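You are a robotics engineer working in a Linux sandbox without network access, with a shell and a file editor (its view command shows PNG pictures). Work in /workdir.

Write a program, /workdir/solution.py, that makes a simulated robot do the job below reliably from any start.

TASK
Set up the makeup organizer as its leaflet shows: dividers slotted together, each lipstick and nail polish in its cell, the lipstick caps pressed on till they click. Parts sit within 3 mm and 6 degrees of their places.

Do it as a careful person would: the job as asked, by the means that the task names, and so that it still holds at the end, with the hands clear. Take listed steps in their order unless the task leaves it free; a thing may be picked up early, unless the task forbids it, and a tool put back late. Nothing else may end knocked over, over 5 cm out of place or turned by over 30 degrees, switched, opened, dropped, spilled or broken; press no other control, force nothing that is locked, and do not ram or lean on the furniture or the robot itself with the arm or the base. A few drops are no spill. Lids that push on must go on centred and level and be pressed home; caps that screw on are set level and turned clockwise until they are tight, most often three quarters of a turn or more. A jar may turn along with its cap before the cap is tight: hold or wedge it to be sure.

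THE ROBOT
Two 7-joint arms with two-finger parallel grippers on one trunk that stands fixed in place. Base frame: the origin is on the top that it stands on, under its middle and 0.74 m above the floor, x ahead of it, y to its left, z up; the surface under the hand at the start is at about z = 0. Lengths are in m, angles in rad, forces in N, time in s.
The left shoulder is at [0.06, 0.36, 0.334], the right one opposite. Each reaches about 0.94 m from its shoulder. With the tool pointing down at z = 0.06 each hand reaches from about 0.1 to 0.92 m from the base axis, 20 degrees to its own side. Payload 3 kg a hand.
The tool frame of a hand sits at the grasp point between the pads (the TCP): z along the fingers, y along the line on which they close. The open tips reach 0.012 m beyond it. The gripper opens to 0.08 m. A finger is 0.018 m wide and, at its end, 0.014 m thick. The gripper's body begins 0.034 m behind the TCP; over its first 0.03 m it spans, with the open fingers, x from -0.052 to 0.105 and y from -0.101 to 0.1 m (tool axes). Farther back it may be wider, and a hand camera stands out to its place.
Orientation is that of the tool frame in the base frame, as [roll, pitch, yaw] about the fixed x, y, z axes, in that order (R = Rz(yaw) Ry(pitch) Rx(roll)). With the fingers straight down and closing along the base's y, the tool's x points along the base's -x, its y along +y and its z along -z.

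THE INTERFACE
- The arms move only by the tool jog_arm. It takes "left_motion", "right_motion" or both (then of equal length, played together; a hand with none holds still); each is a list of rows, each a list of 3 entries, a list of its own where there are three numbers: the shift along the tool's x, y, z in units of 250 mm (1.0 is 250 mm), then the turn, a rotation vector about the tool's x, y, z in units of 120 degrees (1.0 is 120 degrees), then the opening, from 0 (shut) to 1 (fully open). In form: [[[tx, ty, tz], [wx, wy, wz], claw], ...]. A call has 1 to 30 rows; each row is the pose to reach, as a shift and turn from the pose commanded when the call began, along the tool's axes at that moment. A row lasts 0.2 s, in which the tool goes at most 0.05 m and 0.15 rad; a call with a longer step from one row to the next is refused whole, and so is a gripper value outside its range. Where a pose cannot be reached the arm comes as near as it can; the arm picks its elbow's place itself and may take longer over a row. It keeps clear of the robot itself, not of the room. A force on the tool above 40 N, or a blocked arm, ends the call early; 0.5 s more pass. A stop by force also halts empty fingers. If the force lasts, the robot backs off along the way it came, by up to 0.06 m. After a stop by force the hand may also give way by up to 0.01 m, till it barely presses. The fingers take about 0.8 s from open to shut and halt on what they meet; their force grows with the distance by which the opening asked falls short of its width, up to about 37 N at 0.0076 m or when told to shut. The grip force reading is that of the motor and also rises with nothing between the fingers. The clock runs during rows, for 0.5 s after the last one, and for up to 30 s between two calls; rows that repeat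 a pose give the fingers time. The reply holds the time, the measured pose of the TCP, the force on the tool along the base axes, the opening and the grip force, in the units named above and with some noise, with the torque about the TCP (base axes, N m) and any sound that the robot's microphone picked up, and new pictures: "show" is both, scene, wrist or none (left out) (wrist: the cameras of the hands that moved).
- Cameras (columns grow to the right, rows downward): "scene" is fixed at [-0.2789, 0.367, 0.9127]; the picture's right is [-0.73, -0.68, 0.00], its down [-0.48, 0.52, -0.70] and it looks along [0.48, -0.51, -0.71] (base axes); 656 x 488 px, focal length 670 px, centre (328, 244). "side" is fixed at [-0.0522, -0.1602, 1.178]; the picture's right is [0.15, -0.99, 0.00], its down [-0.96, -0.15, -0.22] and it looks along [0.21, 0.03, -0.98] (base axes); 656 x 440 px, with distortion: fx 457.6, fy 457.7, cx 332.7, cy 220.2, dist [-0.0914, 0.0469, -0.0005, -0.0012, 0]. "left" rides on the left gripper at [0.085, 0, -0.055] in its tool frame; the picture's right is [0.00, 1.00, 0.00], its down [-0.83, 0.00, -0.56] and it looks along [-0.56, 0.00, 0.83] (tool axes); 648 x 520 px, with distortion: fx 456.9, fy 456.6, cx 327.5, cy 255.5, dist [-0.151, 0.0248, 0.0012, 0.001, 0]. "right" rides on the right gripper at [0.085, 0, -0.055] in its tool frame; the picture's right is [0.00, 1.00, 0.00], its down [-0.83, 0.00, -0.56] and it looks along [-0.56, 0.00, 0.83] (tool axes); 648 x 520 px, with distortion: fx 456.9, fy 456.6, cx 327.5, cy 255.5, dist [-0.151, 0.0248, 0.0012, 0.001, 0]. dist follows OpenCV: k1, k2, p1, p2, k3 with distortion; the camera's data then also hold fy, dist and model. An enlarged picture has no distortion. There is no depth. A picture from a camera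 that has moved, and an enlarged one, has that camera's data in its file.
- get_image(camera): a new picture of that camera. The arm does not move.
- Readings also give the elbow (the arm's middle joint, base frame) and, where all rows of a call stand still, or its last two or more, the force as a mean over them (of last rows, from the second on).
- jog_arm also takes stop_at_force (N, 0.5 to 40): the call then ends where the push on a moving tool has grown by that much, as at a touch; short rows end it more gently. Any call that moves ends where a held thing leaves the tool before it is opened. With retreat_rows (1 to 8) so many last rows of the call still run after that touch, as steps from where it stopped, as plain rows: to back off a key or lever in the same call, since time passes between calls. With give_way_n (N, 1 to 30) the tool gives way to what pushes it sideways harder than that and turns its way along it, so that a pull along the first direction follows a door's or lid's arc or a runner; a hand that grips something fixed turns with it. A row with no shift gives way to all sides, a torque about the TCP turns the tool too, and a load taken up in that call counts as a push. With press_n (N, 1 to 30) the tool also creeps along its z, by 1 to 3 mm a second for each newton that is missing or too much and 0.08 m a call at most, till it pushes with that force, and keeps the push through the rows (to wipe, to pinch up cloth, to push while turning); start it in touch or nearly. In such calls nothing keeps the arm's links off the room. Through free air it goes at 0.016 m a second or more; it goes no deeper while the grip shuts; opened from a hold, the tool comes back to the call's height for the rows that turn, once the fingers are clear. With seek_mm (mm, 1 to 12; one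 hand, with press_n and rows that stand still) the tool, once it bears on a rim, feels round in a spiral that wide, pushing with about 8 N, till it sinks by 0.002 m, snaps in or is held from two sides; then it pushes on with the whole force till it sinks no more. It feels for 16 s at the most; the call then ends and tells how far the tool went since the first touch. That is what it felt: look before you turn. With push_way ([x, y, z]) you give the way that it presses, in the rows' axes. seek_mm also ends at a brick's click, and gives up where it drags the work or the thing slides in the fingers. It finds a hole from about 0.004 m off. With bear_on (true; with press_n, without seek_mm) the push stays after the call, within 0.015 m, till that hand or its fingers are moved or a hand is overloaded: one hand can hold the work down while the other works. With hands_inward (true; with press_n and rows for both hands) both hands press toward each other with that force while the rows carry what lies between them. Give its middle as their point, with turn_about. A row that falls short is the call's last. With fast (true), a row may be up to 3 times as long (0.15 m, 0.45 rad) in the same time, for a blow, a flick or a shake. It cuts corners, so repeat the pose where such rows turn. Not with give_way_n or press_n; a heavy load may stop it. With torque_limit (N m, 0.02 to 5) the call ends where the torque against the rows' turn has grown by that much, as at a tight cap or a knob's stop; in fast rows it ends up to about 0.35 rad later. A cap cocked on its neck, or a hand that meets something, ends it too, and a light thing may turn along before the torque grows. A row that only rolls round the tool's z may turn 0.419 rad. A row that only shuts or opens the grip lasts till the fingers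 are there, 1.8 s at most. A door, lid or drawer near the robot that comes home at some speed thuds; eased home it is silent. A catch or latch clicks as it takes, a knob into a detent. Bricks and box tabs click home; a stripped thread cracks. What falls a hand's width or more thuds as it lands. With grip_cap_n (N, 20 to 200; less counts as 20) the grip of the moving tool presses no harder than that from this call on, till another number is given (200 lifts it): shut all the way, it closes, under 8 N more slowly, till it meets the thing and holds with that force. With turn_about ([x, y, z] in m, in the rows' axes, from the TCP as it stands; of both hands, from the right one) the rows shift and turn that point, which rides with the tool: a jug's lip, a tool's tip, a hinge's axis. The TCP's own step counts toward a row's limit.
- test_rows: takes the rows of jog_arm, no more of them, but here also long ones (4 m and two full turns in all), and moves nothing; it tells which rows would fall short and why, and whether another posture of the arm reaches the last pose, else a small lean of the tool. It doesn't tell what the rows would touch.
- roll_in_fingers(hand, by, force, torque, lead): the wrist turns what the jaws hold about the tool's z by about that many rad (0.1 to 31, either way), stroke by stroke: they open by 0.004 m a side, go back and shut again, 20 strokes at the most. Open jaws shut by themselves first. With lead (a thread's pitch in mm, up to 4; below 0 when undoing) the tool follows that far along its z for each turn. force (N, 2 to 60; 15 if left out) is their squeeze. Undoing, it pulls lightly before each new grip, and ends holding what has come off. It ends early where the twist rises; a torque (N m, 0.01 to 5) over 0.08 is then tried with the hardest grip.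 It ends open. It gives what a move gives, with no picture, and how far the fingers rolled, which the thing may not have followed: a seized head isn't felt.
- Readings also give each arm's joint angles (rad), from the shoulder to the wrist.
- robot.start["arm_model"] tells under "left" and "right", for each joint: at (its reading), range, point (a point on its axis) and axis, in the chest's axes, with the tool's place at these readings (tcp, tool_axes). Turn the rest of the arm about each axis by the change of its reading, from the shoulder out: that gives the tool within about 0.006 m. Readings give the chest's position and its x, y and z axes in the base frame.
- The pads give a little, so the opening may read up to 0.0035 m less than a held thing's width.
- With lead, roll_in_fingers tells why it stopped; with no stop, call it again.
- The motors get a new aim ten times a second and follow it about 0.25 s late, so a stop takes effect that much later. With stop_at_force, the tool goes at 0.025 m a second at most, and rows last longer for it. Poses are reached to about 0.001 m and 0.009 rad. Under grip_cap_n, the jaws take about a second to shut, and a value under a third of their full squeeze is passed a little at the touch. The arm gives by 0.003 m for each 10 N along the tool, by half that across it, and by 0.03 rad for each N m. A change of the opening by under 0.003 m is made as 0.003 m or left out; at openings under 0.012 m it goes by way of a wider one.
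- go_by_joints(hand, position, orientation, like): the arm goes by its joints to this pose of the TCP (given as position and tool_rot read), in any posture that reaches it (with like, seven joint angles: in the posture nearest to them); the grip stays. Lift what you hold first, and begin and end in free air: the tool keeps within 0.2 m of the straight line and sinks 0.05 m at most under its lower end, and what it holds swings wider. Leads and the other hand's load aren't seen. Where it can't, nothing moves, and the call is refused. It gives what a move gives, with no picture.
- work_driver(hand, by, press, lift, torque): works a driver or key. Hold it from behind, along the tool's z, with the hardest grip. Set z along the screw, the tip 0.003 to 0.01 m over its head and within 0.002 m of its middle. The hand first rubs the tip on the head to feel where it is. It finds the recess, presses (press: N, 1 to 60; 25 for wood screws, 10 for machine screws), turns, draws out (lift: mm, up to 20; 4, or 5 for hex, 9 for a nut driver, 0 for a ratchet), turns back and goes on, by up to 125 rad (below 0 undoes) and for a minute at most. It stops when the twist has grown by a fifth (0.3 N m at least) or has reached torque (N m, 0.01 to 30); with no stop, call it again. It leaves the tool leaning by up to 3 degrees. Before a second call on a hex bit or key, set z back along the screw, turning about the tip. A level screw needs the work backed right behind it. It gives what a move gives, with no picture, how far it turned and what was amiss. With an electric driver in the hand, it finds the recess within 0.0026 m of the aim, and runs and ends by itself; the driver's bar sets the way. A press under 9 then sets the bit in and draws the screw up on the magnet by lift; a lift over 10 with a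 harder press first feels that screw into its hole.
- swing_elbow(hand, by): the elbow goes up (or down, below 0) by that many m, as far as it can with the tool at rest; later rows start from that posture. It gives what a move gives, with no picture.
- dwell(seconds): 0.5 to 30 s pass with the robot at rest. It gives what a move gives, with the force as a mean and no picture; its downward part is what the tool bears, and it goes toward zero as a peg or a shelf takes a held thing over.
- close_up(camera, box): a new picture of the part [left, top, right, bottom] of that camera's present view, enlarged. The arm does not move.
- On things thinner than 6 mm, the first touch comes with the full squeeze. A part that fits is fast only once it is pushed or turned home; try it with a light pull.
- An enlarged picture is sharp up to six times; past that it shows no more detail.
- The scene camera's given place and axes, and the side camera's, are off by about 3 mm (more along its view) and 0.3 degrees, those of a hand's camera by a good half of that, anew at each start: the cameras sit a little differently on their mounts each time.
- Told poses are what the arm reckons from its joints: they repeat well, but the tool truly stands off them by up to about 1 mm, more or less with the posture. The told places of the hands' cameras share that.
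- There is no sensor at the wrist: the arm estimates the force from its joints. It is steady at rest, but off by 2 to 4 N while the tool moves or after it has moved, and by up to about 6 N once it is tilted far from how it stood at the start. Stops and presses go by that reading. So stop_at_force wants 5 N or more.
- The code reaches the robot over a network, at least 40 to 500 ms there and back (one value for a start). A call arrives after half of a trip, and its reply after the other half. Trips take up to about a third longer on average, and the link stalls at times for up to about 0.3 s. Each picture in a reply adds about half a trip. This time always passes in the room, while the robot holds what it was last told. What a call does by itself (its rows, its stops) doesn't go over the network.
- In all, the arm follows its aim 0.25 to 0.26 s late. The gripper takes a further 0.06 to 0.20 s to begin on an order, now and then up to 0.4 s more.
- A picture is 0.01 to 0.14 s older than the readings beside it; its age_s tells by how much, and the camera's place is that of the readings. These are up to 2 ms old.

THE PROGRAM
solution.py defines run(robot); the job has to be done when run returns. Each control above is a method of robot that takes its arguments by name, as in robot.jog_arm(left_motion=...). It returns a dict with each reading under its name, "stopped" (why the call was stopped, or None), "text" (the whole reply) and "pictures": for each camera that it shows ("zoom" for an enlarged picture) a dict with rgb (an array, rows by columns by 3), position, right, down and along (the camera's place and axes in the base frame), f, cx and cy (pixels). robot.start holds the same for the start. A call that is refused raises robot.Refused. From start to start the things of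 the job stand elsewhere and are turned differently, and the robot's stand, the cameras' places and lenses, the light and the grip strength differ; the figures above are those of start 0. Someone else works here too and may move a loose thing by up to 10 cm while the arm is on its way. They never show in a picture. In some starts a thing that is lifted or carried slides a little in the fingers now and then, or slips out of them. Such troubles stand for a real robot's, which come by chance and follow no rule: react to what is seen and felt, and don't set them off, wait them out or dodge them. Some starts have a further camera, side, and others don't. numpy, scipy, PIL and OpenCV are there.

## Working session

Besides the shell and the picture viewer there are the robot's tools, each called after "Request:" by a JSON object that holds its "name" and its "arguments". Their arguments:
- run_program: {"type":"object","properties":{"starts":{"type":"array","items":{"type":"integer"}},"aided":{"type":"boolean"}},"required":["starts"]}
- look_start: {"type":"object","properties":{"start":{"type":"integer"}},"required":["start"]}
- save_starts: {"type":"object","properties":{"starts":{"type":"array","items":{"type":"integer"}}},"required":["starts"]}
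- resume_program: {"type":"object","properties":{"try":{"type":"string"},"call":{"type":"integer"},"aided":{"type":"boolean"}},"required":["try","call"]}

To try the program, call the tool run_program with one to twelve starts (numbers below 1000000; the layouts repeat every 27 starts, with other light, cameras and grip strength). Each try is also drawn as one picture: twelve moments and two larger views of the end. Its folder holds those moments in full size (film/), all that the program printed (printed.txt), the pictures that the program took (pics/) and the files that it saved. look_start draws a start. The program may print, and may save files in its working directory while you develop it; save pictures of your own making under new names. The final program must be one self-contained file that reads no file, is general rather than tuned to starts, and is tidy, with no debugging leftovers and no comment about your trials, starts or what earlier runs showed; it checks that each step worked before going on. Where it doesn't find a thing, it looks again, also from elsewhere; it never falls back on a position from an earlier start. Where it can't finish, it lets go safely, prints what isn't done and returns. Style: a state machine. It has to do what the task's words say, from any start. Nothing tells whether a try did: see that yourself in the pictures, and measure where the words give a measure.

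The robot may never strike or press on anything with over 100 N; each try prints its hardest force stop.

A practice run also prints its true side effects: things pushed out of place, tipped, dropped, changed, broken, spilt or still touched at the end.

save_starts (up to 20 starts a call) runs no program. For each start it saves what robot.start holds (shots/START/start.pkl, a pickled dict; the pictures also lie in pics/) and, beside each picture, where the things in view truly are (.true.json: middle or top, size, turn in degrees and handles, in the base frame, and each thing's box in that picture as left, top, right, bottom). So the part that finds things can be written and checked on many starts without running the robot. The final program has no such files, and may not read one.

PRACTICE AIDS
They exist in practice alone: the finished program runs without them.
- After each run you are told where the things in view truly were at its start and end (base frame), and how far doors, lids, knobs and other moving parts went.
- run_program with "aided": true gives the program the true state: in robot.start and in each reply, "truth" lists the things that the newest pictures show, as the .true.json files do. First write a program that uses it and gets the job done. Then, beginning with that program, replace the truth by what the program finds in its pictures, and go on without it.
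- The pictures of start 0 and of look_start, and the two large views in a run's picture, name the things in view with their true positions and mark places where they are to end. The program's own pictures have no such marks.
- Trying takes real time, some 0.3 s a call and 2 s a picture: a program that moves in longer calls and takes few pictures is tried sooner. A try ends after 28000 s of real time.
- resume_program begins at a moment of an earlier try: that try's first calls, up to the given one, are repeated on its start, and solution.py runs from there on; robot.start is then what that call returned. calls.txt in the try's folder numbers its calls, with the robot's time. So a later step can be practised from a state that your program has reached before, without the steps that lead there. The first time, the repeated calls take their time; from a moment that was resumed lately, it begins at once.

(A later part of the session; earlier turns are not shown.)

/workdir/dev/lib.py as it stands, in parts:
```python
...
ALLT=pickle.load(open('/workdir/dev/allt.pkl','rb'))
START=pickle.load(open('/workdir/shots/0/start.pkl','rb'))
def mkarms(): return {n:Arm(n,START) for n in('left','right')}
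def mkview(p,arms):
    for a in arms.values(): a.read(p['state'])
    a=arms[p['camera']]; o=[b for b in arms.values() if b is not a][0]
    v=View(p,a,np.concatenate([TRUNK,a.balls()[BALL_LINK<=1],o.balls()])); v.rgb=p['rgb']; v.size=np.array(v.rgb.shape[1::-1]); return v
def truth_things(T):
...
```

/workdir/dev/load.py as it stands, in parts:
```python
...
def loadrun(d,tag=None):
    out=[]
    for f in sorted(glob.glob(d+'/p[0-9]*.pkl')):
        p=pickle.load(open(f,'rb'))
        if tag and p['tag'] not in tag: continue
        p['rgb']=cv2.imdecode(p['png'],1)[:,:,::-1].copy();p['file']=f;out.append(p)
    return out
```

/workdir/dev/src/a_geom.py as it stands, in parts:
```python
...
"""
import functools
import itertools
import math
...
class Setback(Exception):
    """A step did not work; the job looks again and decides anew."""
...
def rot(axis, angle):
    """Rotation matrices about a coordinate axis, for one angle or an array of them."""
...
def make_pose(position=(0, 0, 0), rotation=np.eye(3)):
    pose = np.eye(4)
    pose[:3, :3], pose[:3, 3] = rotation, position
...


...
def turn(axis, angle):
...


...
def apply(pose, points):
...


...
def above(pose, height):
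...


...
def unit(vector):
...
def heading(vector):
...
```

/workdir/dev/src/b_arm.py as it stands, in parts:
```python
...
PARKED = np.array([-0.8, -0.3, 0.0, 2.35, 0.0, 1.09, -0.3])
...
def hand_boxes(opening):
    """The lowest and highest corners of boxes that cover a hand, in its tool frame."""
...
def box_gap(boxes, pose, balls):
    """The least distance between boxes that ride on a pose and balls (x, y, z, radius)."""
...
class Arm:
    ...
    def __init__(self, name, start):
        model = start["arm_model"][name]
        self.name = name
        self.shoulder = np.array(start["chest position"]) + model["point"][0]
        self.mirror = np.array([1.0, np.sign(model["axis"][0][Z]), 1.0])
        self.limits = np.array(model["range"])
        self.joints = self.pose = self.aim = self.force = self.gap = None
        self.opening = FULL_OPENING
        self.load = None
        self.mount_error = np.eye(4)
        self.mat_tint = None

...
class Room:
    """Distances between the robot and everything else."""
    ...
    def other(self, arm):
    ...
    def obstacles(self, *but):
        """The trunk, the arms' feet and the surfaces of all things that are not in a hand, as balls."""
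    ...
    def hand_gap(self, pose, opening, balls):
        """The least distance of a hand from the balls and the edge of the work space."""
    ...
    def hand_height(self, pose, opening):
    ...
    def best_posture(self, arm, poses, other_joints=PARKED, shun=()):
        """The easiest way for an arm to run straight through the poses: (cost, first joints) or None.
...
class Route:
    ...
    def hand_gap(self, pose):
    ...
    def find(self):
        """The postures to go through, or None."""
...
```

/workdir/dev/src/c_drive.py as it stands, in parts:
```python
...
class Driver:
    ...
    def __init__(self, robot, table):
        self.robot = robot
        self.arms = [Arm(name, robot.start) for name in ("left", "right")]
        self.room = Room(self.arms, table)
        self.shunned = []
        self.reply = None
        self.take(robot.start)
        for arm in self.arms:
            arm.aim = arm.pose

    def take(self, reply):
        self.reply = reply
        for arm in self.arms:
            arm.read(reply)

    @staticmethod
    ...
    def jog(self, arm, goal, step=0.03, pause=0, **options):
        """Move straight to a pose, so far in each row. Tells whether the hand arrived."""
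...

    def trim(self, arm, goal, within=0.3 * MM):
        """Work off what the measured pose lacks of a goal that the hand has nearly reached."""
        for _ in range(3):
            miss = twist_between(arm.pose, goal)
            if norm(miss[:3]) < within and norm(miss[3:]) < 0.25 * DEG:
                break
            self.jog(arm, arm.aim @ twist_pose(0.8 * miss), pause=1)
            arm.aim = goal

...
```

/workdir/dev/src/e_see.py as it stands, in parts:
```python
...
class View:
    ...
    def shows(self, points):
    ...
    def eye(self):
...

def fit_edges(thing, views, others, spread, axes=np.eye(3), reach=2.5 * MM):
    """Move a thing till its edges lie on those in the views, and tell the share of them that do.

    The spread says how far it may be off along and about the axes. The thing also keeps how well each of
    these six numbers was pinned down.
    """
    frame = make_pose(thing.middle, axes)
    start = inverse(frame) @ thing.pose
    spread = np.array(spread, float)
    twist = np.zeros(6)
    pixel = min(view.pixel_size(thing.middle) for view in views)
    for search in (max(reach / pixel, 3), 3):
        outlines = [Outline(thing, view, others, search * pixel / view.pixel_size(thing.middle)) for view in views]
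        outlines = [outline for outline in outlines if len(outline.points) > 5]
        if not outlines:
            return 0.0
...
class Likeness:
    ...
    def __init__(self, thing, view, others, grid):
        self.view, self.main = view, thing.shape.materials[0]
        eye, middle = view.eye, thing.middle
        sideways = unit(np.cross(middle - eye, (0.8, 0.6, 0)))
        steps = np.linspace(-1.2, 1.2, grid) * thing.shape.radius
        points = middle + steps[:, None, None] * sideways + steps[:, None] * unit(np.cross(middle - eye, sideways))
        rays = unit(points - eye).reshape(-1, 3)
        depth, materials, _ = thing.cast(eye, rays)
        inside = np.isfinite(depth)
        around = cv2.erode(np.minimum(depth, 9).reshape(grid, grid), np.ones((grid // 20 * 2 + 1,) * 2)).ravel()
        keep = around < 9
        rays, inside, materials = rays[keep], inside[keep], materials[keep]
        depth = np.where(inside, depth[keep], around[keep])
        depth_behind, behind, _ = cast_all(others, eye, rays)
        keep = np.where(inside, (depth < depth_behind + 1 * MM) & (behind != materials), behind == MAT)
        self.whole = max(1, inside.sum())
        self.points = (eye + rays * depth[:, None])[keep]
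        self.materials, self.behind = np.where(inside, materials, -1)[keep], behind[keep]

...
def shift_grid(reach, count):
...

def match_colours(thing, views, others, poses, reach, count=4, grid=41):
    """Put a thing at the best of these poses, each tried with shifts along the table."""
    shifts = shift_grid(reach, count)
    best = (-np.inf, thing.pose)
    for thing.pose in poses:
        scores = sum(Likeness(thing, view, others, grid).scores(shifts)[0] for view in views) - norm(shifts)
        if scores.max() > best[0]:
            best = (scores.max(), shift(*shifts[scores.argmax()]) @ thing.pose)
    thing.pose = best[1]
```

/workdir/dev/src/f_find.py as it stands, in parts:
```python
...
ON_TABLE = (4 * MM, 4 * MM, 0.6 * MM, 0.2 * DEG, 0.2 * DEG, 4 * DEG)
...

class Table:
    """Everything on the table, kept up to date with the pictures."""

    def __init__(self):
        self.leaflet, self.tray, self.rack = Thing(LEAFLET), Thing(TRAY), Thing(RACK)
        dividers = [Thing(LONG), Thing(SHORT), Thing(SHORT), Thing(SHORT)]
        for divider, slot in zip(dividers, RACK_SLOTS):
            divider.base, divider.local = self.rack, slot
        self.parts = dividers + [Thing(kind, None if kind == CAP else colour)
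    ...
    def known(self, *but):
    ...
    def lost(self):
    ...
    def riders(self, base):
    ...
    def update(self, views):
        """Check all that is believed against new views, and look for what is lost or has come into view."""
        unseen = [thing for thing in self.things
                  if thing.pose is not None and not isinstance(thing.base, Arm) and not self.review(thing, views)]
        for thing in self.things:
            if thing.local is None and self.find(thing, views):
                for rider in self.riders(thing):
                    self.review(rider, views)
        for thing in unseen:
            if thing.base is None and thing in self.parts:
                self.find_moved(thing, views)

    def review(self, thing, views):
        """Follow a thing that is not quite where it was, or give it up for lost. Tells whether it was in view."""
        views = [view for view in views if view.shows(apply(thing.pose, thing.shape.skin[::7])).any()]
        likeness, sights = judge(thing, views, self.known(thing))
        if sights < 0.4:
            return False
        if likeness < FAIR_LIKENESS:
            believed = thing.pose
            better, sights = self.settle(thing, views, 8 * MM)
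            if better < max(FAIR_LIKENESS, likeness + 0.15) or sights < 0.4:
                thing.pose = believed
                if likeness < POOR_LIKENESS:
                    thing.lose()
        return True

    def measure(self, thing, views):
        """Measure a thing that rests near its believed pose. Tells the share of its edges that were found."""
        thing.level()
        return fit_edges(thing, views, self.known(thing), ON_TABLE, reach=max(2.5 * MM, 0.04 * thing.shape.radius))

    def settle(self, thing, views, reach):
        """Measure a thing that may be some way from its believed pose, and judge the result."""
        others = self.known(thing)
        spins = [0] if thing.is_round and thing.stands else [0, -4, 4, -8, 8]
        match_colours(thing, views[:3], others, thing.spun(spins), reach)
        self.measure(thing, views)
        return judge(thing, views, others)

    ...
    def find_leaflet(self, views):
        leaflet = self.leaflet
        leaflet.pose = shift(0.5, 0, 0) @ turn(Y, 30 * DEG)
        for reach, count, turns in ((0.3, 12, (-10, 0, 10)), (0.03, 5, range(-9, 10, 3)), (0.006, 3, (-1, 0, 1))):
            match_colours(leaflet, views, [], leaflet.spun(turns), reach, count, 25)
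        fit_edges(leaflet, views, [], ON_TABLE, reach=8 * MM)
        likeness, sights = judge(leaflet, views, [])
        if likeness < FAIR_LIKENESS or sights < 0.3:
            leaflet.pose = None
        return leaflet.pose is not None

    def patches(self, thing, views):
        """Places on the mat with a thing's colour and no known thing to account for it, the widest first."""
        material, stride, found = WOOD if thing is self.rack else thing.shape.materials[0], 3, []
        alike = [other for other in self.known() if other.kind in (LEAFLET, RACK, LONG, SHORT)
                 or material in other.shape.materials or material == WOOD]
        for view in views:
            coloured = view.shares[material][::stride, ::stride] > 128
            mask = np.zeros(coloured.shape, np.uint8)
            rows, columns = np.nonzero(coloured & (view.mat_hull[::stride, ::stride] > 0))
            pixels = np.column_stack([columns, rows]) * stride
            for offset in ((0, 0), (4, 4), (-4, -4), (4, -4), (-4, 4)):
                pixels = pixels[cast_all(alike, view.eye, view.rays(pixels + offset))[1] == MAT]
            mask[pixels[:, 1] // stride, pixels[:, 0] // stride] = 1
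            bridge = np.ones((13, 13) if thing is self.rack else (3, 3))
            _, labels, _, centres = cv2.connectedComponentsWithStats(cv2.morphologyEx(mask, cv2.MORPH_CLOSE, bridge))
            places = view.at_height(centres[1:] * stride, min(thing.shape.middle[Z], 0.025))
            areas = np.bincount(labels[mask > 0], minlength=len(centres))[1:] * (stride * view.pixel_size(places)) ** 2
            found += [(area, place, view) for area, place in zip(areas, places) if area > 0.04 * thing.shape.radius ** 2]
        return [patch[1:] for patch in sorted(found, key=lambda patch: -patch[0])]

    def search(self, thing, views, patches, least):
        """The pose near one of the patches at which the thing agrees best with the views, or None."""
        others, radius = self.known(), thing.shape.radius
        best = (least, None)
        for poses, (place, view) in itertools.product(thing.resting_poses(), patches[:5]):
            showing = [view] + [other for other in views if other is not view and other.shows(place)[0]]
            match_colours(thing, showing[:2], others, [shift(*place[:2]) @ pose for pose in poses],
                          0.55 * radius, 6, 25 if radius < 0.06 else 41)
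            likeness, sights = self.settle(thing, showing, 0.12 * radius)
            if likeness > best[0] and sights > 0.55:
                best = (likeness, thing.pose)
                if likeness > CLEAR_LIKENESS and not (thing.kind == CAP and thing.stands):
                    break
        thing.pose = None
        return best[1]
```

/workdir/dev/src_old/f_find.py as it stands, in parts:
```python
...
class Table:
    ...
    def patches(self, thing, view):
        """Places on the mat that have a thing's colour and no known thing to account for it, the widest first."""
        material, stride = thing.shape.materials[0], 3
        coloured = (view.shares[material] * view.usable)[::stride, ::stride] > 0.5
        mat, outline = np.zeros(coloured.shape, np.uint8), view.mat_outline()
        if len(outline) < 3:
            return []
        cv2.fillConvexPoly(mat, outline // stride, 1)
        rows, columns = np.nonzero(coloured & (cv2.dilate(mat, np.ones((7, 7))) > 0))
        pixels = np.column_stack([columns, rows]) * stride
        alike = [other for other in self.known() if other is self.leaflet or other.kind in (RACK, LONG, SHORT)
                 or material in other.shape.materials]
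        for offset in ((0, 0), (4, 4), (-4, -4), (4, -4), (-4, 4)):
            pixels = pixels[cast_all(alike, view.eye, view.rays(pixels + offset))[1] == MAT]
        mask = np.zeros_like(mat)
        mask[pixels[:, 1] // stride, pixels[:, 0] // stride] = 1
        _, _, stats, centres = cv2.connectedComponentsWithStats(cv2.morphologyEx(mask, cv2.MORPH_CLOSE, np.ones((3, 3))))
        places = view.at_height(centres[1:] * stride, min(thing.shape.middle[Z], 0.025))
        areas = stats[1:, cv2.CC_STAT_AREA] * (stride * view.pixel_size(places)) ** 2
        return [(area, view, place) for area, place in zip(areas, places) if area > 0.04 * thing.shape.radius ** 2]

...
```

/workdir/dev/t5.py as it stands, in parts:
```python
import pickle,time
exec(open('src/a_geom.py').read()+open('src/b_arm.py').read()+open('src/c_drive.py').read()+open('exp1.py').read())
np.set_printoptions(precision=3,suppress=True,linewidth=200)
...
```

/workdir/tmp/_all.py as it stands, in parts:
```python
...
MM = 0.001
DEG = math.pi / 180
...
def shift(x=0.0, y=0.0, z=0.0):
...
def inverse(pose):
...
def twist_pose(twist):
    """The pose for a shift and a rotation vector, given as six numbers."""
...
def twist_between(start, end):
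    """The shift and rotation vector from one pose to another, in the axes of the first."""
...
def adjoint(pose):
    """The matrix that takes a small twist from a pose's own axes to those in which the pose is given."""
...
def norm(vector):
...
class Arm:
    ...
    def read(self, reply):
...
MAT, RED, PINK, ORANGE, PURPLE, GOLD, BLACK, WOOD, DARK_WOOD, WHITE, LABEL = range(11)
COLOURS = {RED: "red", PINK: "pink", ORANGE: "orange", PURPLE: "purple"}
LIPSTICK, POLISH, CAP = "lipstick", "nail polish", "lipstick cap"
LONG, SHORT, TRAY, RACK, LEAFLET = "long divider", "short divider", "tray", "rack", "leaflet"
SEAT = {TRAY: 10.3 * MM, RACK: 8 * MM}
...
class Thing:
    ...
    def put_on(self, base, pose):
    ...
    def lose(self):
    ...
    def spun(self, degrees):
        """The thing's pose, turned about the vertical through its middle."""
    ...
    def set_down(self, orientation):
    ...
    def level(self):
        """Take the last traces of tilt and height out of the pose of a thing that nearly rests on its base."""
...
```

View /workdir/tmp/m.png

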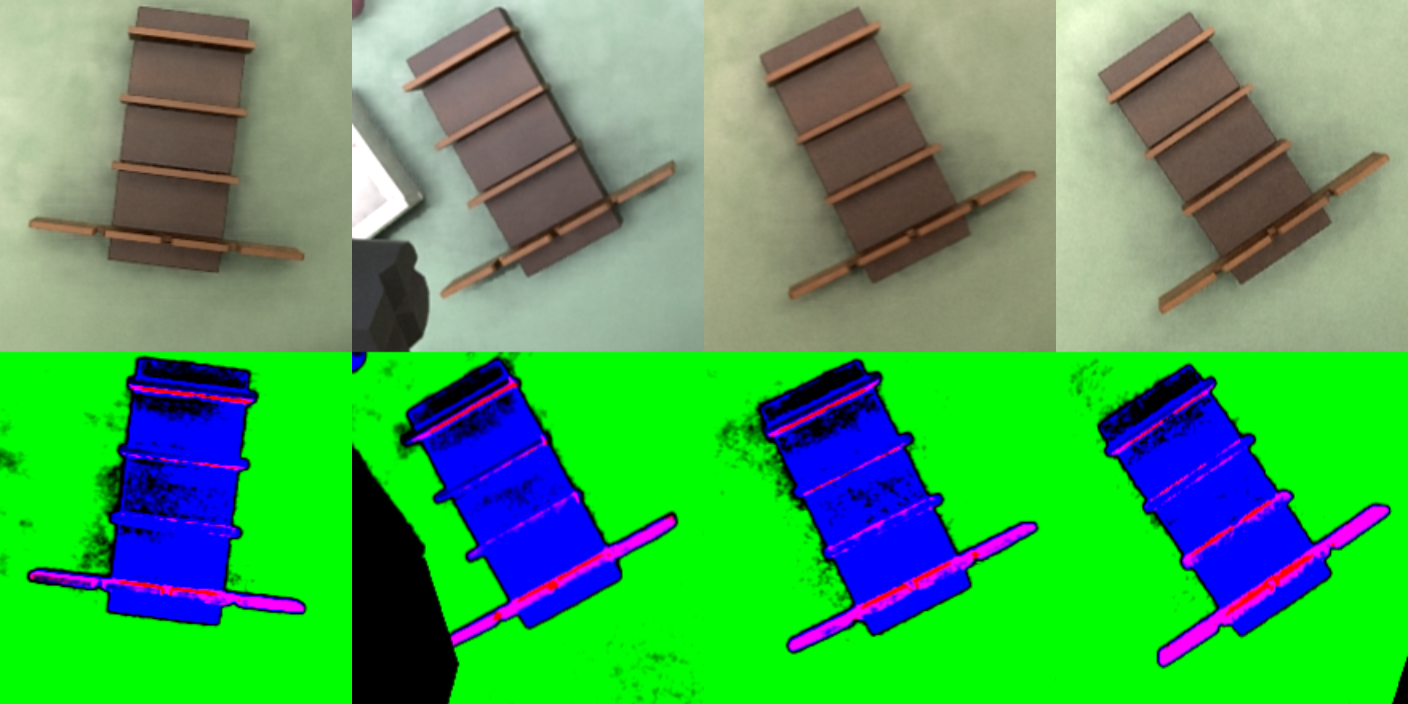

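```bash
cd /workdir/dev; python3 - <<'E'
def sub(f,a,b):
    s=open(f).read(); assert s.count(a)>=1,(f,a); open(f,'w').write(s.replace(a,b,1))
f='src/e_see.py'
sub(f,'''        keep = np.where(inside, (depth < depth_behind + 1 * MM) & (behind != materials), behind == MAT)
''','''        stands_out = (behind != materials) & ~((behind == DARK_WOOD) & (materials == WOOD))
        keep = np.where(inside, (depth < depth_behind + 1 * MM) & stands_out, behind == MAT)
''')
f='src/f_find.py'
sub(f,"WOOD if thing is self.rack else thing.shape.materials[0]","thing.shape.materials[0]")
sub(f,"or material == WOOD]","or material in (WOOD, DARK_WOOD)]")
sub(f,'''            bridge = np.ones((13, 13) if thing is self.rack else (3, 3))
            _, labels, _, centres = cv2.connectedComponentsWithStats(cv2.morphologyEx(mask, cv2.MORPH_CLOSE, bridge))
''','''            mask = cv2.morphologyEx(mask, cv2.MORPH_CLOSE, np.ones((3, 3)))
            _, _, stats, centres = cv2.connectedComponentsWithStats(mask)
''')
sub(f,"np.bincount(labels[mask > 0], minlength=len(centres))[1:] *","stats[1:, cv2.CC_STAT_AREA] *")
s=open(f).read()
s+='''

MOUNT_SPREAD = np.repeat([2 * MM, 0.3 * DEG], 3)
POSTURE_SPREAD = np.repeat([0.35 * MM, 0.06 * DEG], 3)


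def calibrate(arm, views, table):
    """Work out from views of the tray how a camera sits on its hand. Tells how far the views disagree."""
    tray, others = table.tray, table.known(table.tray)
    tray.level()
    for reach in (5 * MM, 2 * MM):
        start, frame = tray.pose, shift(*tray.middle)
        weights = np.concatenate([MOUNT_SPREAD, (0.01, 0.01, 0.4 * MM, 0.1 * DEG, 0.1 * DEG, 5 * DEG)]) ** -2
        normal, push = np.diag(weights), -weights * np.r_[twist_between(np.eye(4), arm.mount_error), np.zeros(6)]
        sightings = []
        for view in views:
            tray.pose = start
            if fit_edges(tray, [view], others, np.repeat([5 * MM, 1 * DEG], 3), reach=reach) > 0.4:
                seen = twist_between(frame, tray.pose @ inverse(start) @ frame)
                weight = np.linalg.inv(np.linalg.inv(tray.information) + np.diag(POSTURE_SPREAD ** 2))
                slope = np.hstack([-adjoint(inverse(frame) @ view.pose), np.eye(6)])
                normal, push = normal + slope.T @ weight @ slope, push + slope.T @ weight @ seen
                sightings.append((slope, seen))
        errors = np.linalg.solve(normal, push)
        arm.mount_error = arm.mount_error @ twist_pose(errors[:6])
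        tray.pose = frame @ twist_pose(errors[6:]) @ inverse(frame) @ start
    if len(sightings) < max(4, len(views) - 1):
        return np.inf
    return max(norm((slope @ errors - seen)[:2]) for slope, seen in sightings)
'''
open(f,'w').write(s)
E
cat > t14.py <<'E'
from lib import *
S=np.array([1e3,1e3,1e3,57.3,57.3,57.3])
for st,run,tag in ((1,'007','cal'),(1,'006','tray'),(8,'006','tray'),(17,'006','tray')):
    arms=mkarms(); T=Table(); T.tray.pose=truth_things(ALLT[st])[0].pose; p0=T.tray.pose
    vs=[mkview(p,arms) for p in loadrun('../runs/%s_start%d'%(run,st),[tag])]
    for n,a in arms.items():
        V=[v for v in vs if v.arm is a]; t=time.time(); T.tray.pose=p0
        e=calibrate(a,V,T); print(st,run,n,len(V),'%.2fmm %.1fs'%(e*1e3,time.time()-t),twist_between(np.eye(4),a.mount_error)*S,twist_between(p0,T.tray.pose)*S)
E
python3 t14.py; python3 t11.py | cut -c1-90
```

```text
1 007 left 8 0.87mm 1.0s [ 1.059 -0.046 -1.079 -0.317  0.146  0.114] [ 0.815  1.107 -0.5   -0.027 -0.119  0.088]
1 007 right 8 1.00mm 1.0s [ 1.232  0.291 -0.293 -0.006 -0.067  0.18 ] [-0.881  2.629 -0.99   0.041 -0.012 -0.355]
1 006 left 5 0.47mm 0.7s [ 1.145  0.523 -1.271 -0.269  0.177  0.109] [ 0.775  0.839 -0.098  0.016 -0.069  0.073]
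1 006 right 5 0.70mm 0.6s [ 0.477  1.126 -0.787  0.141  0.053  0.034] [-0.627  2.497 -0.761  0.19  -0.087 -0.179]
8 006 left 5 0.11mm 0.7s [ 0.517 -0.018  2.195 -0.186  0.059  0.02 ] [ 0.937  0.545 -0.347  0.187 -0.08  -0.365]
8 006 right 5 0.23mm 0.7s [-0.71  -0.033 -1.045  0.155  0.081 -0.055] [ 2.131  0.87  -0.584  0.104  0.003 -0.36 ]
17 006 left 5 0.23mm 0.7s [-0.118 -1.958  0.119 -0.096  0.052  0.049] [ 0.959  0.131 -0.16  -0.113 -0.05  -0.452]
17 006 right 5 0.21mm 0.7s [-0.219 -0.751 -1.125 -0.004 -0.076 -0.019] [-0.254  1.651 -0.493 -0.03  -0.003 -0.685]
1 7.2s lt 0.84, ty 0.94, rk 0.83, lr 0.66 e8, sr 0.34, sr 0.19, sr -0.50 e38, nh 0.76, nh 
8 8.2s lt 0.85, ty 0.96, rk 0.86, lr 0.65, sr 0.34, sr 0.65, sr 0.66, nh 0.76, nh 0.71, nh
17 9.4s lt 0.84, ty 0.95, rk 0.69, lr 0.52, sr 0.36, sr 0.40, sr 0.57, nh 0.81, nh 0.76, n
6 8.9s lt 0.82, ty 0.94, rk 0.87, lr 0.78, sr 0.35, sr 0.48, sr 0.56, nh 0.80, nh 0.67, nh
2 8.3s lt 0.84, ty 0.94, rk 0.74, lr 0.62, sr 0.49, sr 0.48, sr 0.46, nh 0.67, nh 0.82 e4,
6 10.4s lt 0.87, ty 0.95, rk 0.86, lr 0.71, sr 0.19, sr 0.19, sr 0.52, nh 0.79, nh 0.63 e5
12 8.2s lt 0.84, ty 0.92, rk 0.81, lr 0.62, sr 0.20, sr 0.13, sr 0.24, nh 0.65 e4, nh 0.67
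20 7.3s lt 0.83, ty 0.93, rk 0.70, lr 0.41, sr 0.57, sr 0.51, sr 0.48, nh 0.62, nh 0.69, n
24 8.2s lt 0.83, ty 0.94, rk 0.72, lr 0.69, sr 0.59, sr 0.54, sr 0.54, nh 0.67, nh 0.74, n
25 7.4s lt 0.82, ty 0.90, rk 0.85, lr 0.81, sr 0.61, sr 0.11, sr 0.19, nh 0.65, nh 0.78, n
```

```bash
cd /workdir/dev; python3 - <<'E'
def sub(f,a,b):
    s=open(f).read(); assert s.count(a)>=1,(f,a); open(f,'w').write(s.replace(a,b,1))
sub('src/a_geom.py','import functools\n','import collections\nimport functools\n')
f='src/e_see.py'
sub(f,"def fit_edges(thing, views, others, spread, axes=np.eye(3), reach=2.5 * MM):","def fit_edges(thing, views, others, spread, frame=None, reach=2.5 * MM):")
sub(f,"along and about the axes.","along and about the frame's axes.")
sub(f,"    frame = make_pose(thing.middle, axes)\n","    frame = shift(*thing.middle) if frame is None else frame\n")
sub(f,'''def match_colours(thing, views, others, poses, reach, count=4, grid=41):
    """Put a thing at the best of these poses, each tried with shifts along the table."""
    shifts = shift_grid(reach, count)
''','''def match_colours(thing, views, others, poses, shifts, grid=41):
    """Put a thing at the best of these poses, each tried with all the shifts."""
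''')
f='src/f_find.py'
sub(f,"thing.spun(spins), reach)","thing.spun(spins), shift_grid(reach, 4))")
sub(f,"leaflet.spun(turns), reach, count, 25)","leaflet.spun(turns), shift_grid(reach, count), 25)")
sub(f,"0.55 * radius, 6, 25","shift_grid(0.55 * radius, 6), 25")
sub(f,'''        unseen = [thing for thing in self.things
                  if thing.pose is not None and not isinstance(thing.base, Arm) and not self.review(thing, views)]
        for thing in self.things:
            if thing.local is None and self.find(thing, views):
                for rider in self.riders(thing):
                    self.review(rider, views)
''','''        unseen = [thing for thing in self.things
                  if thing.pose is not None and thing.base in (None, self.tray) and not self.review(thing, views)]
        for thing in self.lost():
            self.find(thing, views)
''')
sub(f,"        views = [view for view in views if view.shows(apply(thing.pose, thing.shape.skin[::7])).any()]\n","        views = showing(thing, views)\n")
sub(f,'''class Table:''','''def showing(thing, views):
    """The views that hold some of a thing, those with the most of it first."""
    counts = [view.shows(apply(thing.pose, thing.shape.skin[::7])).sum() for view in views]
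    return [views[k] for k in np.argsort(counts, kind="stable")[::-1] if counts[k]]


class Table:''')
sub(f,'''            showing = [view] + [other for other in views if other is not view and other.shows(place)[0]]
            match_colours(thing, showing[:2],''','''            seeing = [view] + [other for other in views if other is not view and other.shows(place)[0]]
            match_colours(thing, seeing[:2],''')
sub(f,"self.settle(thing, showing, 0.12","self.settle(thing, seeing, 0.12")
sub(f,'''        thing.level()
        return fit_edges(thing, views, self.known(thing), ON_TABLE, reach=max(2.5 * MM, 0.04 * thing.shape.radius))
''','''        thing.level()
        reach = max(2.5 * MM, 0.04 * thing.shape.radius)
        return fit_edges(thing, views, self.known(thing), ON_TABLE, reach=reach) if views else 0.0
''')
f='src/c_drive.py'
sub(f,'''        for arm in self.arms:
            arm.read(reply)
''','''        for arm in self.arms:
            arm.read(reply)
        for arm in self.arms:
            if arm.load is not None and arm.gap < 0.4 * arm.held_gap:
                dropped, arm.load, arm.aim = arm.load, None, arm.pose
                dropped.lose()
                raise Setback("the %s slipped out of the fingers" % dropped.name)
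''')
sub('src/b_arm.py',"        self.load = None\n","        self.load = self.held_gap = None\n")
sub(f,'''    def trim(''','''    def feel(self, arm, goal, step, force):
        """Move slowly towards a pose till something pushes back. Tells whether the hand got there."""
        return self.jog(arm, goal, step, stop_at_force=force)

    def trim(''')
E
cat > src/g_plan.py <<'E'


# ---------------------------------------------------------------- where the parts belong, and how to get them there

COLUMNS = dict(zip(COLOURS, (-60, -20, 20, 60)))
CIRCLE = np.radians(np.arange(0, 360, 15))
CAP_SEAT, CAP_LOOSE = 36 * MM, 10 * MM


class Place:
    """A place in the tray, whose label is at -y. A cap's place is on the lipstick in that cell."""

    def __init__(self, table, kind, colour, x, y, yaws):
        self.table, self.kind, self.colour = table, kind, colour
        self.local, self.yaws = shift(x * MM, y * MM, SEAT[TRAY]), yaws
        self.parts = [part for part in table.parts if part.kind == kind and part.colour in (None, colour)]
        self.lipstick = next((part for part in table.parts
                              if kind == CAP and (part.kind, part.colour) == (LIPSTICK, colour)), None)
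        self.name = "cap of the " + self.lipstick.name if kind == CAP else self.parts[0].name

    def poses(self):
        seat = self.table.tray.pose @ self.local
        if self.kind == CAP:
            seat = make_pose(apply(self.lipstick.pose, (0, 0, CAP_SEAT)), seat[:3, :3])
        return [seat @ turn(Z, yaw) for yaw in self.yaws]

    def miss(self, thing):
        """How far a thing is from this place: its middle in metres, and its turn in radians."""
        poses = self.poses()
        if thing.is_round:
            angle = math.acos(min(1, thing.pose[:3, Z] @ poses[0][:3, Z]))
        else:
            angle = min(norm(twist_between(pose, thing.pose)[3:]) for pose in poses)
        return norm(thing.middle - apply(poses[0], thing.shape.middle)), angle

    def occupant(self, distance=2.7 * MM, angle=5.5 * DEG):
        if self.table.tray.pose is None or (self.kind == CAP and self.lipstick.base is not self.table.tray):
            return None
        return next((part for part in self.parts
                     if part.base is self.table.tray and (np.array(self.miss(part)) < (distance, angle)).all()), None)

    def is_done(self):
        part = self.occupant()
        return part is not None and (part.clicked or self.kind != CAP)


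def leaflet_places(table):
    """The places in the order of the leaflet's steps."""
    return ([Place(table, LONG, None, 0, -4, (0, math.pi))]
            + [Place(table, SHORT, None, x, 0, (math.pi / 2,)) for x in (0, -40, 40)]
            + [Place(table, LIPSTICK, colour, x, -20, CIRCLE) for colour, x in COLUMNS.items()]
            + [Place(table, CAP, colour, x, -20, CIRCLE) for colour, x in COLUMNS.items()]
            + [Place(table, POLISH, colour, x, 16, CIRCLE[::6]) for colour, x in COLUMNS.items()])


HOVER = 0.085
PITCHES = np.radians([0, 12, -12, 25, -25, 38, -38, 46, 52])
RELEASE_PLAY = 7 * MM
TABLE_MARGIN = 2.5 * MM
EASY_POSTURE = 0.25

# Where the fingers may take each kind: towards the camera and up from the foot, the width there (all mm), the cost.
GRIPS = {LONG: [(20, 28, 4, 0), (-20, 28, 4, 0.6), (58, 28, 4, 0.8)], SHORT: [(-18, 28, 4, 0), (18, 28, 4, 0.5)],
         LIPSTICK: [(0, 53, 17.8, 0), (0, 29, 23.6, 0.3)], POLISH: [(0, 65, 17.4, 0), (0, 53, 17.4, 0.3)],
         CAP: [(0, 27, 23.7, 0), (0, 17, 23.7, 0.2), (0, 7, 23.7, 0.4)]}

Grasp = collections.namedtuple("Grasp", "cost thing pose hold width opening")
Reach = collections.namedtuple("Reach", "cost arm pose joints")
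Pick = collections.namedtuple("Pick", "cost grasp reach")


def tightness(gap):
    return 80 * max(0, 0.009 - gap)


def tilt(pose):
    """The angle between a tool and straight down."""
    return math.acos(np.clip(-pose[Z, Z], -1, 1))


def around(balls, point, distance=0.3):
    return balls[norm(balls[:, :3] - point) < distance + balls[:, 3]]


def grip_frames(thing):
    """The most upright tool poses that take a thing, each with the width and the cost."""
    pose, found = thing.pose, []
    if thing.kind in (LONG, SHORT):
        lines = [side * pose[:3, Y] for side in (-1, 1) if abs(pose[Z, Y]) < 0.75]
    elif abs(pose[Z, Z]) > 0.995:
        lines = rot(Z, CIRCLE + heading(pose[:3, X]))[..., X]
    else:
        lines = [side * unit(np.cross(pose[:3, Z], (0, 0, 1))) for side in (-1, 1)]
    for closing in lines:
        down = unit(closing * closing[Z] - (0, 0, 1))
        axes = np.column_stack([np.cross(closing, down), closing, down])
        side = np.sign(axes[:, X] @ pose[:3, X])
        found += [(make_pose(apply(pose, (side * x * MM, 0, z * MM)), axes), width * MM, cost)
                  for x, z, width, cost in GRIPS[thing.kind]]
    return found


class Planner:
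    """Chooses how to take a thing and where to let go of it. It holds for one state of the table."""

    def __init__(self, room, shunned):
        self.room, self.table, self.shunned = room, room.table, shunned
        self.reaches, self.puts = {}, {}

    def reach(self, arm, pose):
        """How an arm comes straight down to a tool pose, or None."""
        key = (arm.name, *pose.round(3).ravel())
        if key not in self.reaches:
            self.reaches[key] = self.room.best_posture(arm, [above(pose, HOVER), pose], shun=self.shunned)
        return self.reaches[key] and Reach(self.reaches[key][0], arm, pose, self.reaches[key][1])

    def grasps(self, thing, *ignored):
        """The grasps that the surroundings leave room for, the best first."""
        room, own, found = self.room, thing.balls(), []
        balls = around(room.obstacles(*ignored), thing.middle)
        for (frame, width, cost), pitch in itertools.product(grip_frames(thing), PITCHES):
            pose = frame @ turn(Y, pitch)
            rise = max(0, TABLE_MARGIN - room.hand_height(pose, width + 0.02))
            pose = above(pose, rise)
            if rise > 6.5 * MM or box_gap(hand_boxes(width + 3 * MM), pose, own) < 0.8 * MM:
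                continue
            gap, opening = max((room.hand_gap(pose, width + play, balls), width + play) for play in (0.009, 0.018))
            hold = inverse(pose) @ thing.pose
            if thing.is_round:
                hold = hold @ turn(Z, heading(hold[Y, :3]) - math.pi / 2)
            if gap > 2 * MM:
                found.append(Grasp(cost + 0.5 * abs(pitch) + tightness(gap), thing, pose, hold, width, opening))
        return sorted(found, key=lambda grasp: grasp.cost)

    def picks(self, grasps, bound=lambda: np.inf):
        """The grasps that an arm can reach, for as long as they may cost less than the bound."""
        for grasp in grasps:
            if grasp.cost + EASY_POSTURE > bound():
                return
            for arm in self.room.arms:
                reach = self.reach(arm, grasp.pose)
                if reach and grasp.cost + reach.cost < bound():
                    yield Pick(grasp.cost + reach.cost, grasp, reach)

    def put(self, arm, grasp, goals, least_gap):
        """The easiest way to bring a held thing to one of the goals, or None."""
        room, opening, options, best = self.room, grasp.width + RELEASE_PLAY, [], None
        poses = [goal @ inverse(grasp.hold) for goal in goals]
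        if tilt(poses[0]) > 55 * DEG or room.hand_height(poses[0], opening) < TABLE_MARGIN - 1 * MM:
            return None
        balls = around(room.obstacles(grasp.thing), goals[0][:3, 3])
        for pose in poses:
            gap = room.hand_gap(pose, opening, balls)
            if gap > least_gap:
                options.append((tightness(gap) + tilt(pose), pose))
        for cost, pose in sorted(options, key=lambda option: option[0]):
            if best and cost + EASY_POSTURE > best.cost:
                break
            reach = self.reach(arm, pose)
            if reach and (best is None or cost + reach.cost < best.cost):
                best = reach._replace(cost=cost + reach.cost)
        return best

    def put_in(self, arm, grasp, place):
        key = (arm.name, place, *grasp.hold.round(3).ravel())
        if key not in self.puts:
            goals = [above(pose, CAP_LOOSE if place.kind == CAP else 0) for pose in place.poses()]
            self.puts[key] = self.put(arm, grasp, goals, 1.2 * MM)
        return self.puts[key]

    def direct_pick(self, things, place, good_enough=0.0):
        """The best pick from which one of the things can go straight to the place, or None."""
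        best = Pick(np.inf, None, None)
        grasps = sorted((grasp for thing in things for grasp in self.grasps(thing)), key=lambda grasp: grasp.cost)
        grasps = [grasp for grasp in grasps if tilt(place.poses()[0] @ inverse(grasp.hold)) < 55 * DEG]
        for pick in self.picks(grasps, lambda: best.cost - EASY_POSTURE if best.cost > good_enough else 0):
            put = self.put_in(pick.reach.arm, pick.grasp, place)
            if put and pick.cost + put.cost < best.cost:
                best = pick._replace(cost=pick.cost + put.cost)
        return best if best.grasp else None

    def free_spots(self, thing):
        """Open places on the table, the best first."""
        spots = np.array([(x, y) for x in np.arange(0.2, 0.58, 0.025) for y in np.arange(-0.55, 0.4, 0.025)])
        balls = self.room.obstacles(thing)
        balls = balls[balls[:, Z] < 0.2][::5]
        space = np.array([(norm(balls[:, :2] - spot) - balls[:, 3]).min() for spot in spots]) - thing.shape.radius
        score = np.minimum(space, 0.08) - 0.08 * norm(spots - (0.36, -0.05))
        score[space < 0.015] = -np.inf
        found = []
        while len(found) < 5 and np.isfinite(score.max()):
            found.append(spots[score.argmax()])
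            score[norm(spots - found[-1]) < 0.12] = -np.inf
        return found

    def set_downs(self, arm, grasp):
        """Ways to put a held thing down on an open place: standing if it can be, else lying in one of many turns."""
        thing = grasp.thing
        lying = [] if thing.kind in (LONG, SHORT) else [turn(axis, side * math.pi / 2)
                                                        for axis in (Y, X) for side in (-1, 1)]
        for way, spot in itertools.product([np.eye(4)] + lying, self.free_spots(thing)):
            goals = [shift(*spot) @ thing.set_down(turn(Z, yaw) @ way) for yaw in CIRCLE]
            for group in [goals] if way[Z, Z] > 0.5 else [goals[k:k + 3] for k in range(0, len(goals), 3)]:
                put = abs(way[Z, Y]) < 0.5 or not thing.is_round
                put = put and self.put(arm, grasp, group, 4 * MM)
                if put:
                    yield put

    def put_aside(self, arm, grasp, place):
        """Where to put down a thing that cannot go to its place as it is held, and how much that helps (0 to 2)."""
        thing, best = grasp.thing, (-1, None)
        believed = thing.base, thing.local
        for put in itertools.islice(self.set_downs(arm, grasp), 16):
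            if place is None:
                return 2, put
            thing.put_on(None, put.pose @ grasp.hold)
            if self.direct_pick([thing], place, np.inf):
                best = (2, put)
            elif best[0] < 1:
                best = max(best, (int(thing.pose[Z, Z] > 0.95 or self.can_stand_up(thing)), put), key=lambda b: b[0])
            thing.base, thing.local = believed
            if best[0] == 2:
                break
        return best

    def can_stand_up(self, thing):
        return any(True for _ in self.picks([grasp for grasp in self.grasps(thing) if self.stands_up(grasp)]))

    def stands_up(self, grasp):
        return self.room.hand_height(inverse(grasp.hold), grasp.opening) > TABLE_MARGIN - 1 * MM

    def relay_pick(self, things, place):
        """The best pick from which one of the things can be put down where it is easier to take, or None."""
        best, tried = (-1, None), collections.Counter()
        grasps = [grasp._replace(cost=grasp.cost + (0 if self.stands_up(grasp) else 1.5))
                  for thing in things for grasp in self.grasps(thing)]
        picks = list(itertools.islice(self.picks(sorted(grasps, key=lambda grasp: grasp.cost)), 40))
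        for pick in sorted(picks, key=lambda pick: pick.cost):
            sort = (pick.reach.arm, round(pick.grasp.hold[Z, Z], 1), round(pick.grasp.hold[X, Z], 1))
            tried[sort] += 1
            if tried[sort] == 1 and len(tried) <= 5:
                best = max(best, (self.put_aside(pick.reach.arm, pick.grasp, place)[0], pick), key=lambda b: b[0])
                if best[0] == 2:
                    break
        return best[1]

    def clearing_pick(self, things):
        """A pick that takes away a part that stands in the way of one of the things, or None."""
        pairs = [(norm(part.middle - thing.middle), thing, part) for thing in things for part in self.table.parts
                 if part is not thing and part.base is None and part.pose is not None]
        for must_free in (True, False):
            for distance, thing, part in sorted(pairs, key=lambda pair: pair[0]):
                if distance < 0.13 and (not must_free or any(True for _ in self.picks(self.grasps(thing, part)))):
                    pick = self.relay_pick([part], None)
                    if pick:
                        return pick
        return None
E
cat > t15.py <<'E'
from lib import *
import sys
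def scene(st):
    T=Table(); arms=list(mkarms().values())
    for a in arms: a.read(START); a.joints=PARKED.copy()
    tr=truth_things(ALLT[st]); 
    for th in T.things:
        c=[u for u in tr if u.name==th.name]
        if c: th.put_on(None,c[0].pose); tr.remove(c[0])
    T.leaflet.pose=shift(0.52,-0.07,0)@turn(Y,30*DEG)
    return T,Room(arms,T)
def desc(r): return '%s p%.0f c%.1f'%(r.arm.name[0],tilt(r.pose)/DEG,r.cost)
for st in map(int,sys.argv[1:]):
    T,room=scene(st); places=leaflet_places(T); out=[]; t0=time.time()
    for pl in places:
        for k in range(4):
            P=Planner(room,[]); t=time.time()
            things=[p for p in pl.parts if p.pose is not None and p.base is None]
            if not things: break
            pick=P.direct_pick(things,pl); how='D'; target=pl
            if not pick: pick=P.relay_pick(things,pl); how='R'
            if not pick: pick=P.clearing_pick(things); how='C'; target=None
            if not pick: out.append(pl.name+' NONE'); break
            g=pick.grasp; arm=pick.reach.arm
            put=P.put_in(arm,g,pl) if how=='D' else P.put_aside(arm,g,target)[1]
            out.append('%s%s %s>%s %.0fs'%(g.thing.kind[0]+g.thing.kind[-1],how,desc(pick.reach),desc(put)[2:],time.time()-t))
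            g.thing.put_on(T.tray if how=='D' else None,above(put.pose@g.hold,-CAP_LOOSE if how=='D' and pl.kind==CAP else 0))
            if how=='D': g.thing.clicked=True; assert pl.is_done(); break
    print(st,'%.0fs'%(time.time()-t0),' | '.join(out))
E
python3 t15.py 0 1 2
```

```text
0 71s lrD l p0 c0.6>p0 c0.2 0s | srD l p12 c1.3>p12 c0.6 2s | srD l p0 c0.9>p0 c0.5 1s | srD l p12 c1.6>p12 c1.3 1s | lkD l p0 c0.2>p0 c0.1 2s | lkD r p25 c0.2>p25 c1.5 4s | lkD l p12 c0.4>p12 c0.5 3s | lkD l p12 c0.0>p12 c0.5 3s | lpD r p46 c0.2>p44 c1.1 1s | lpR l p0 c0.1>p0 c0.2 9s | lpD r p46 c0.2>p44 c1.5 2s | lpR r p46 c0.1>p46 c1.0 17s | lpD l p46 c0.6>p44 c1.7 2s | nhD l p0 c0.1>p0 c0.3 2s | nhD r p38 c0.4>p38 c3.7 6s | nhD r p38 c0.1>p38 c3.8 9s | nhD l p25 c0.4>p25 c1.3 7s
1 27s lrD l p0 c0.1>p0 c0.1 0s | srD l p0 c0.6>p0 c0.5 1s | srD r p25 c0.3>p25 c0.8 1s | srD r p12 c0.2>p12 c0.8 1s | lkD r p38 c0.4>p38 c0.9 4s | lkD l p25 c0.2>p25 c0.7 5s | lkD l p0 c0.3>p0 c0.1 2s | lkD l p0 c0.1>p0 c0.1 1s | lpD r p38 c0.2>p52 c2.6 1s | lpD l p52 c2.0>p38 c1.2 1s | cap of the orange lipstick NONE | cap of the purple lipstick NONE | nhD l p0 c0.1>p0 c0.3 1s | nhD l p0 c0.0>p0 c0.5 3s | nhD l p0 c0.2>p0 c0.2 2s | nhD r p12 c0.1>p12 c0.8 4s
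2 48s lrD l p0 c0.1>p0 c0.0 0s | srD l p0 c0.1>p0 c0.3 0s | srD r p0 c0.0>p0 c0.8 0s | srD r p0 c0.2>p0 c0.3 0s | lkD r p12 c0.3>p12 c0.3 2s | lkD l p25 c0.3>p25 c0.7 2s | lkD r p0 c0.1>p0 c0.0 1s | lkD r p52 c1.0>p52 c1.0 1s | lpD r p46 c0.7>p44 c1.2 2s | lpD r p38 c1.1>p52 c1.3 1s | lpR r p25 c0.1>p25 c1.0 25s | lpD r p38 c0.2>p52 c1.3 2s | nhD l p25 c0.7>p25 c0.8 6s | nhD l p0 c0.2>p0 c0.4 3s | nhD r p12 c0.1>p12 c1.0 1s | nhD l p0 c0.0>p0 c0.4 3s
```

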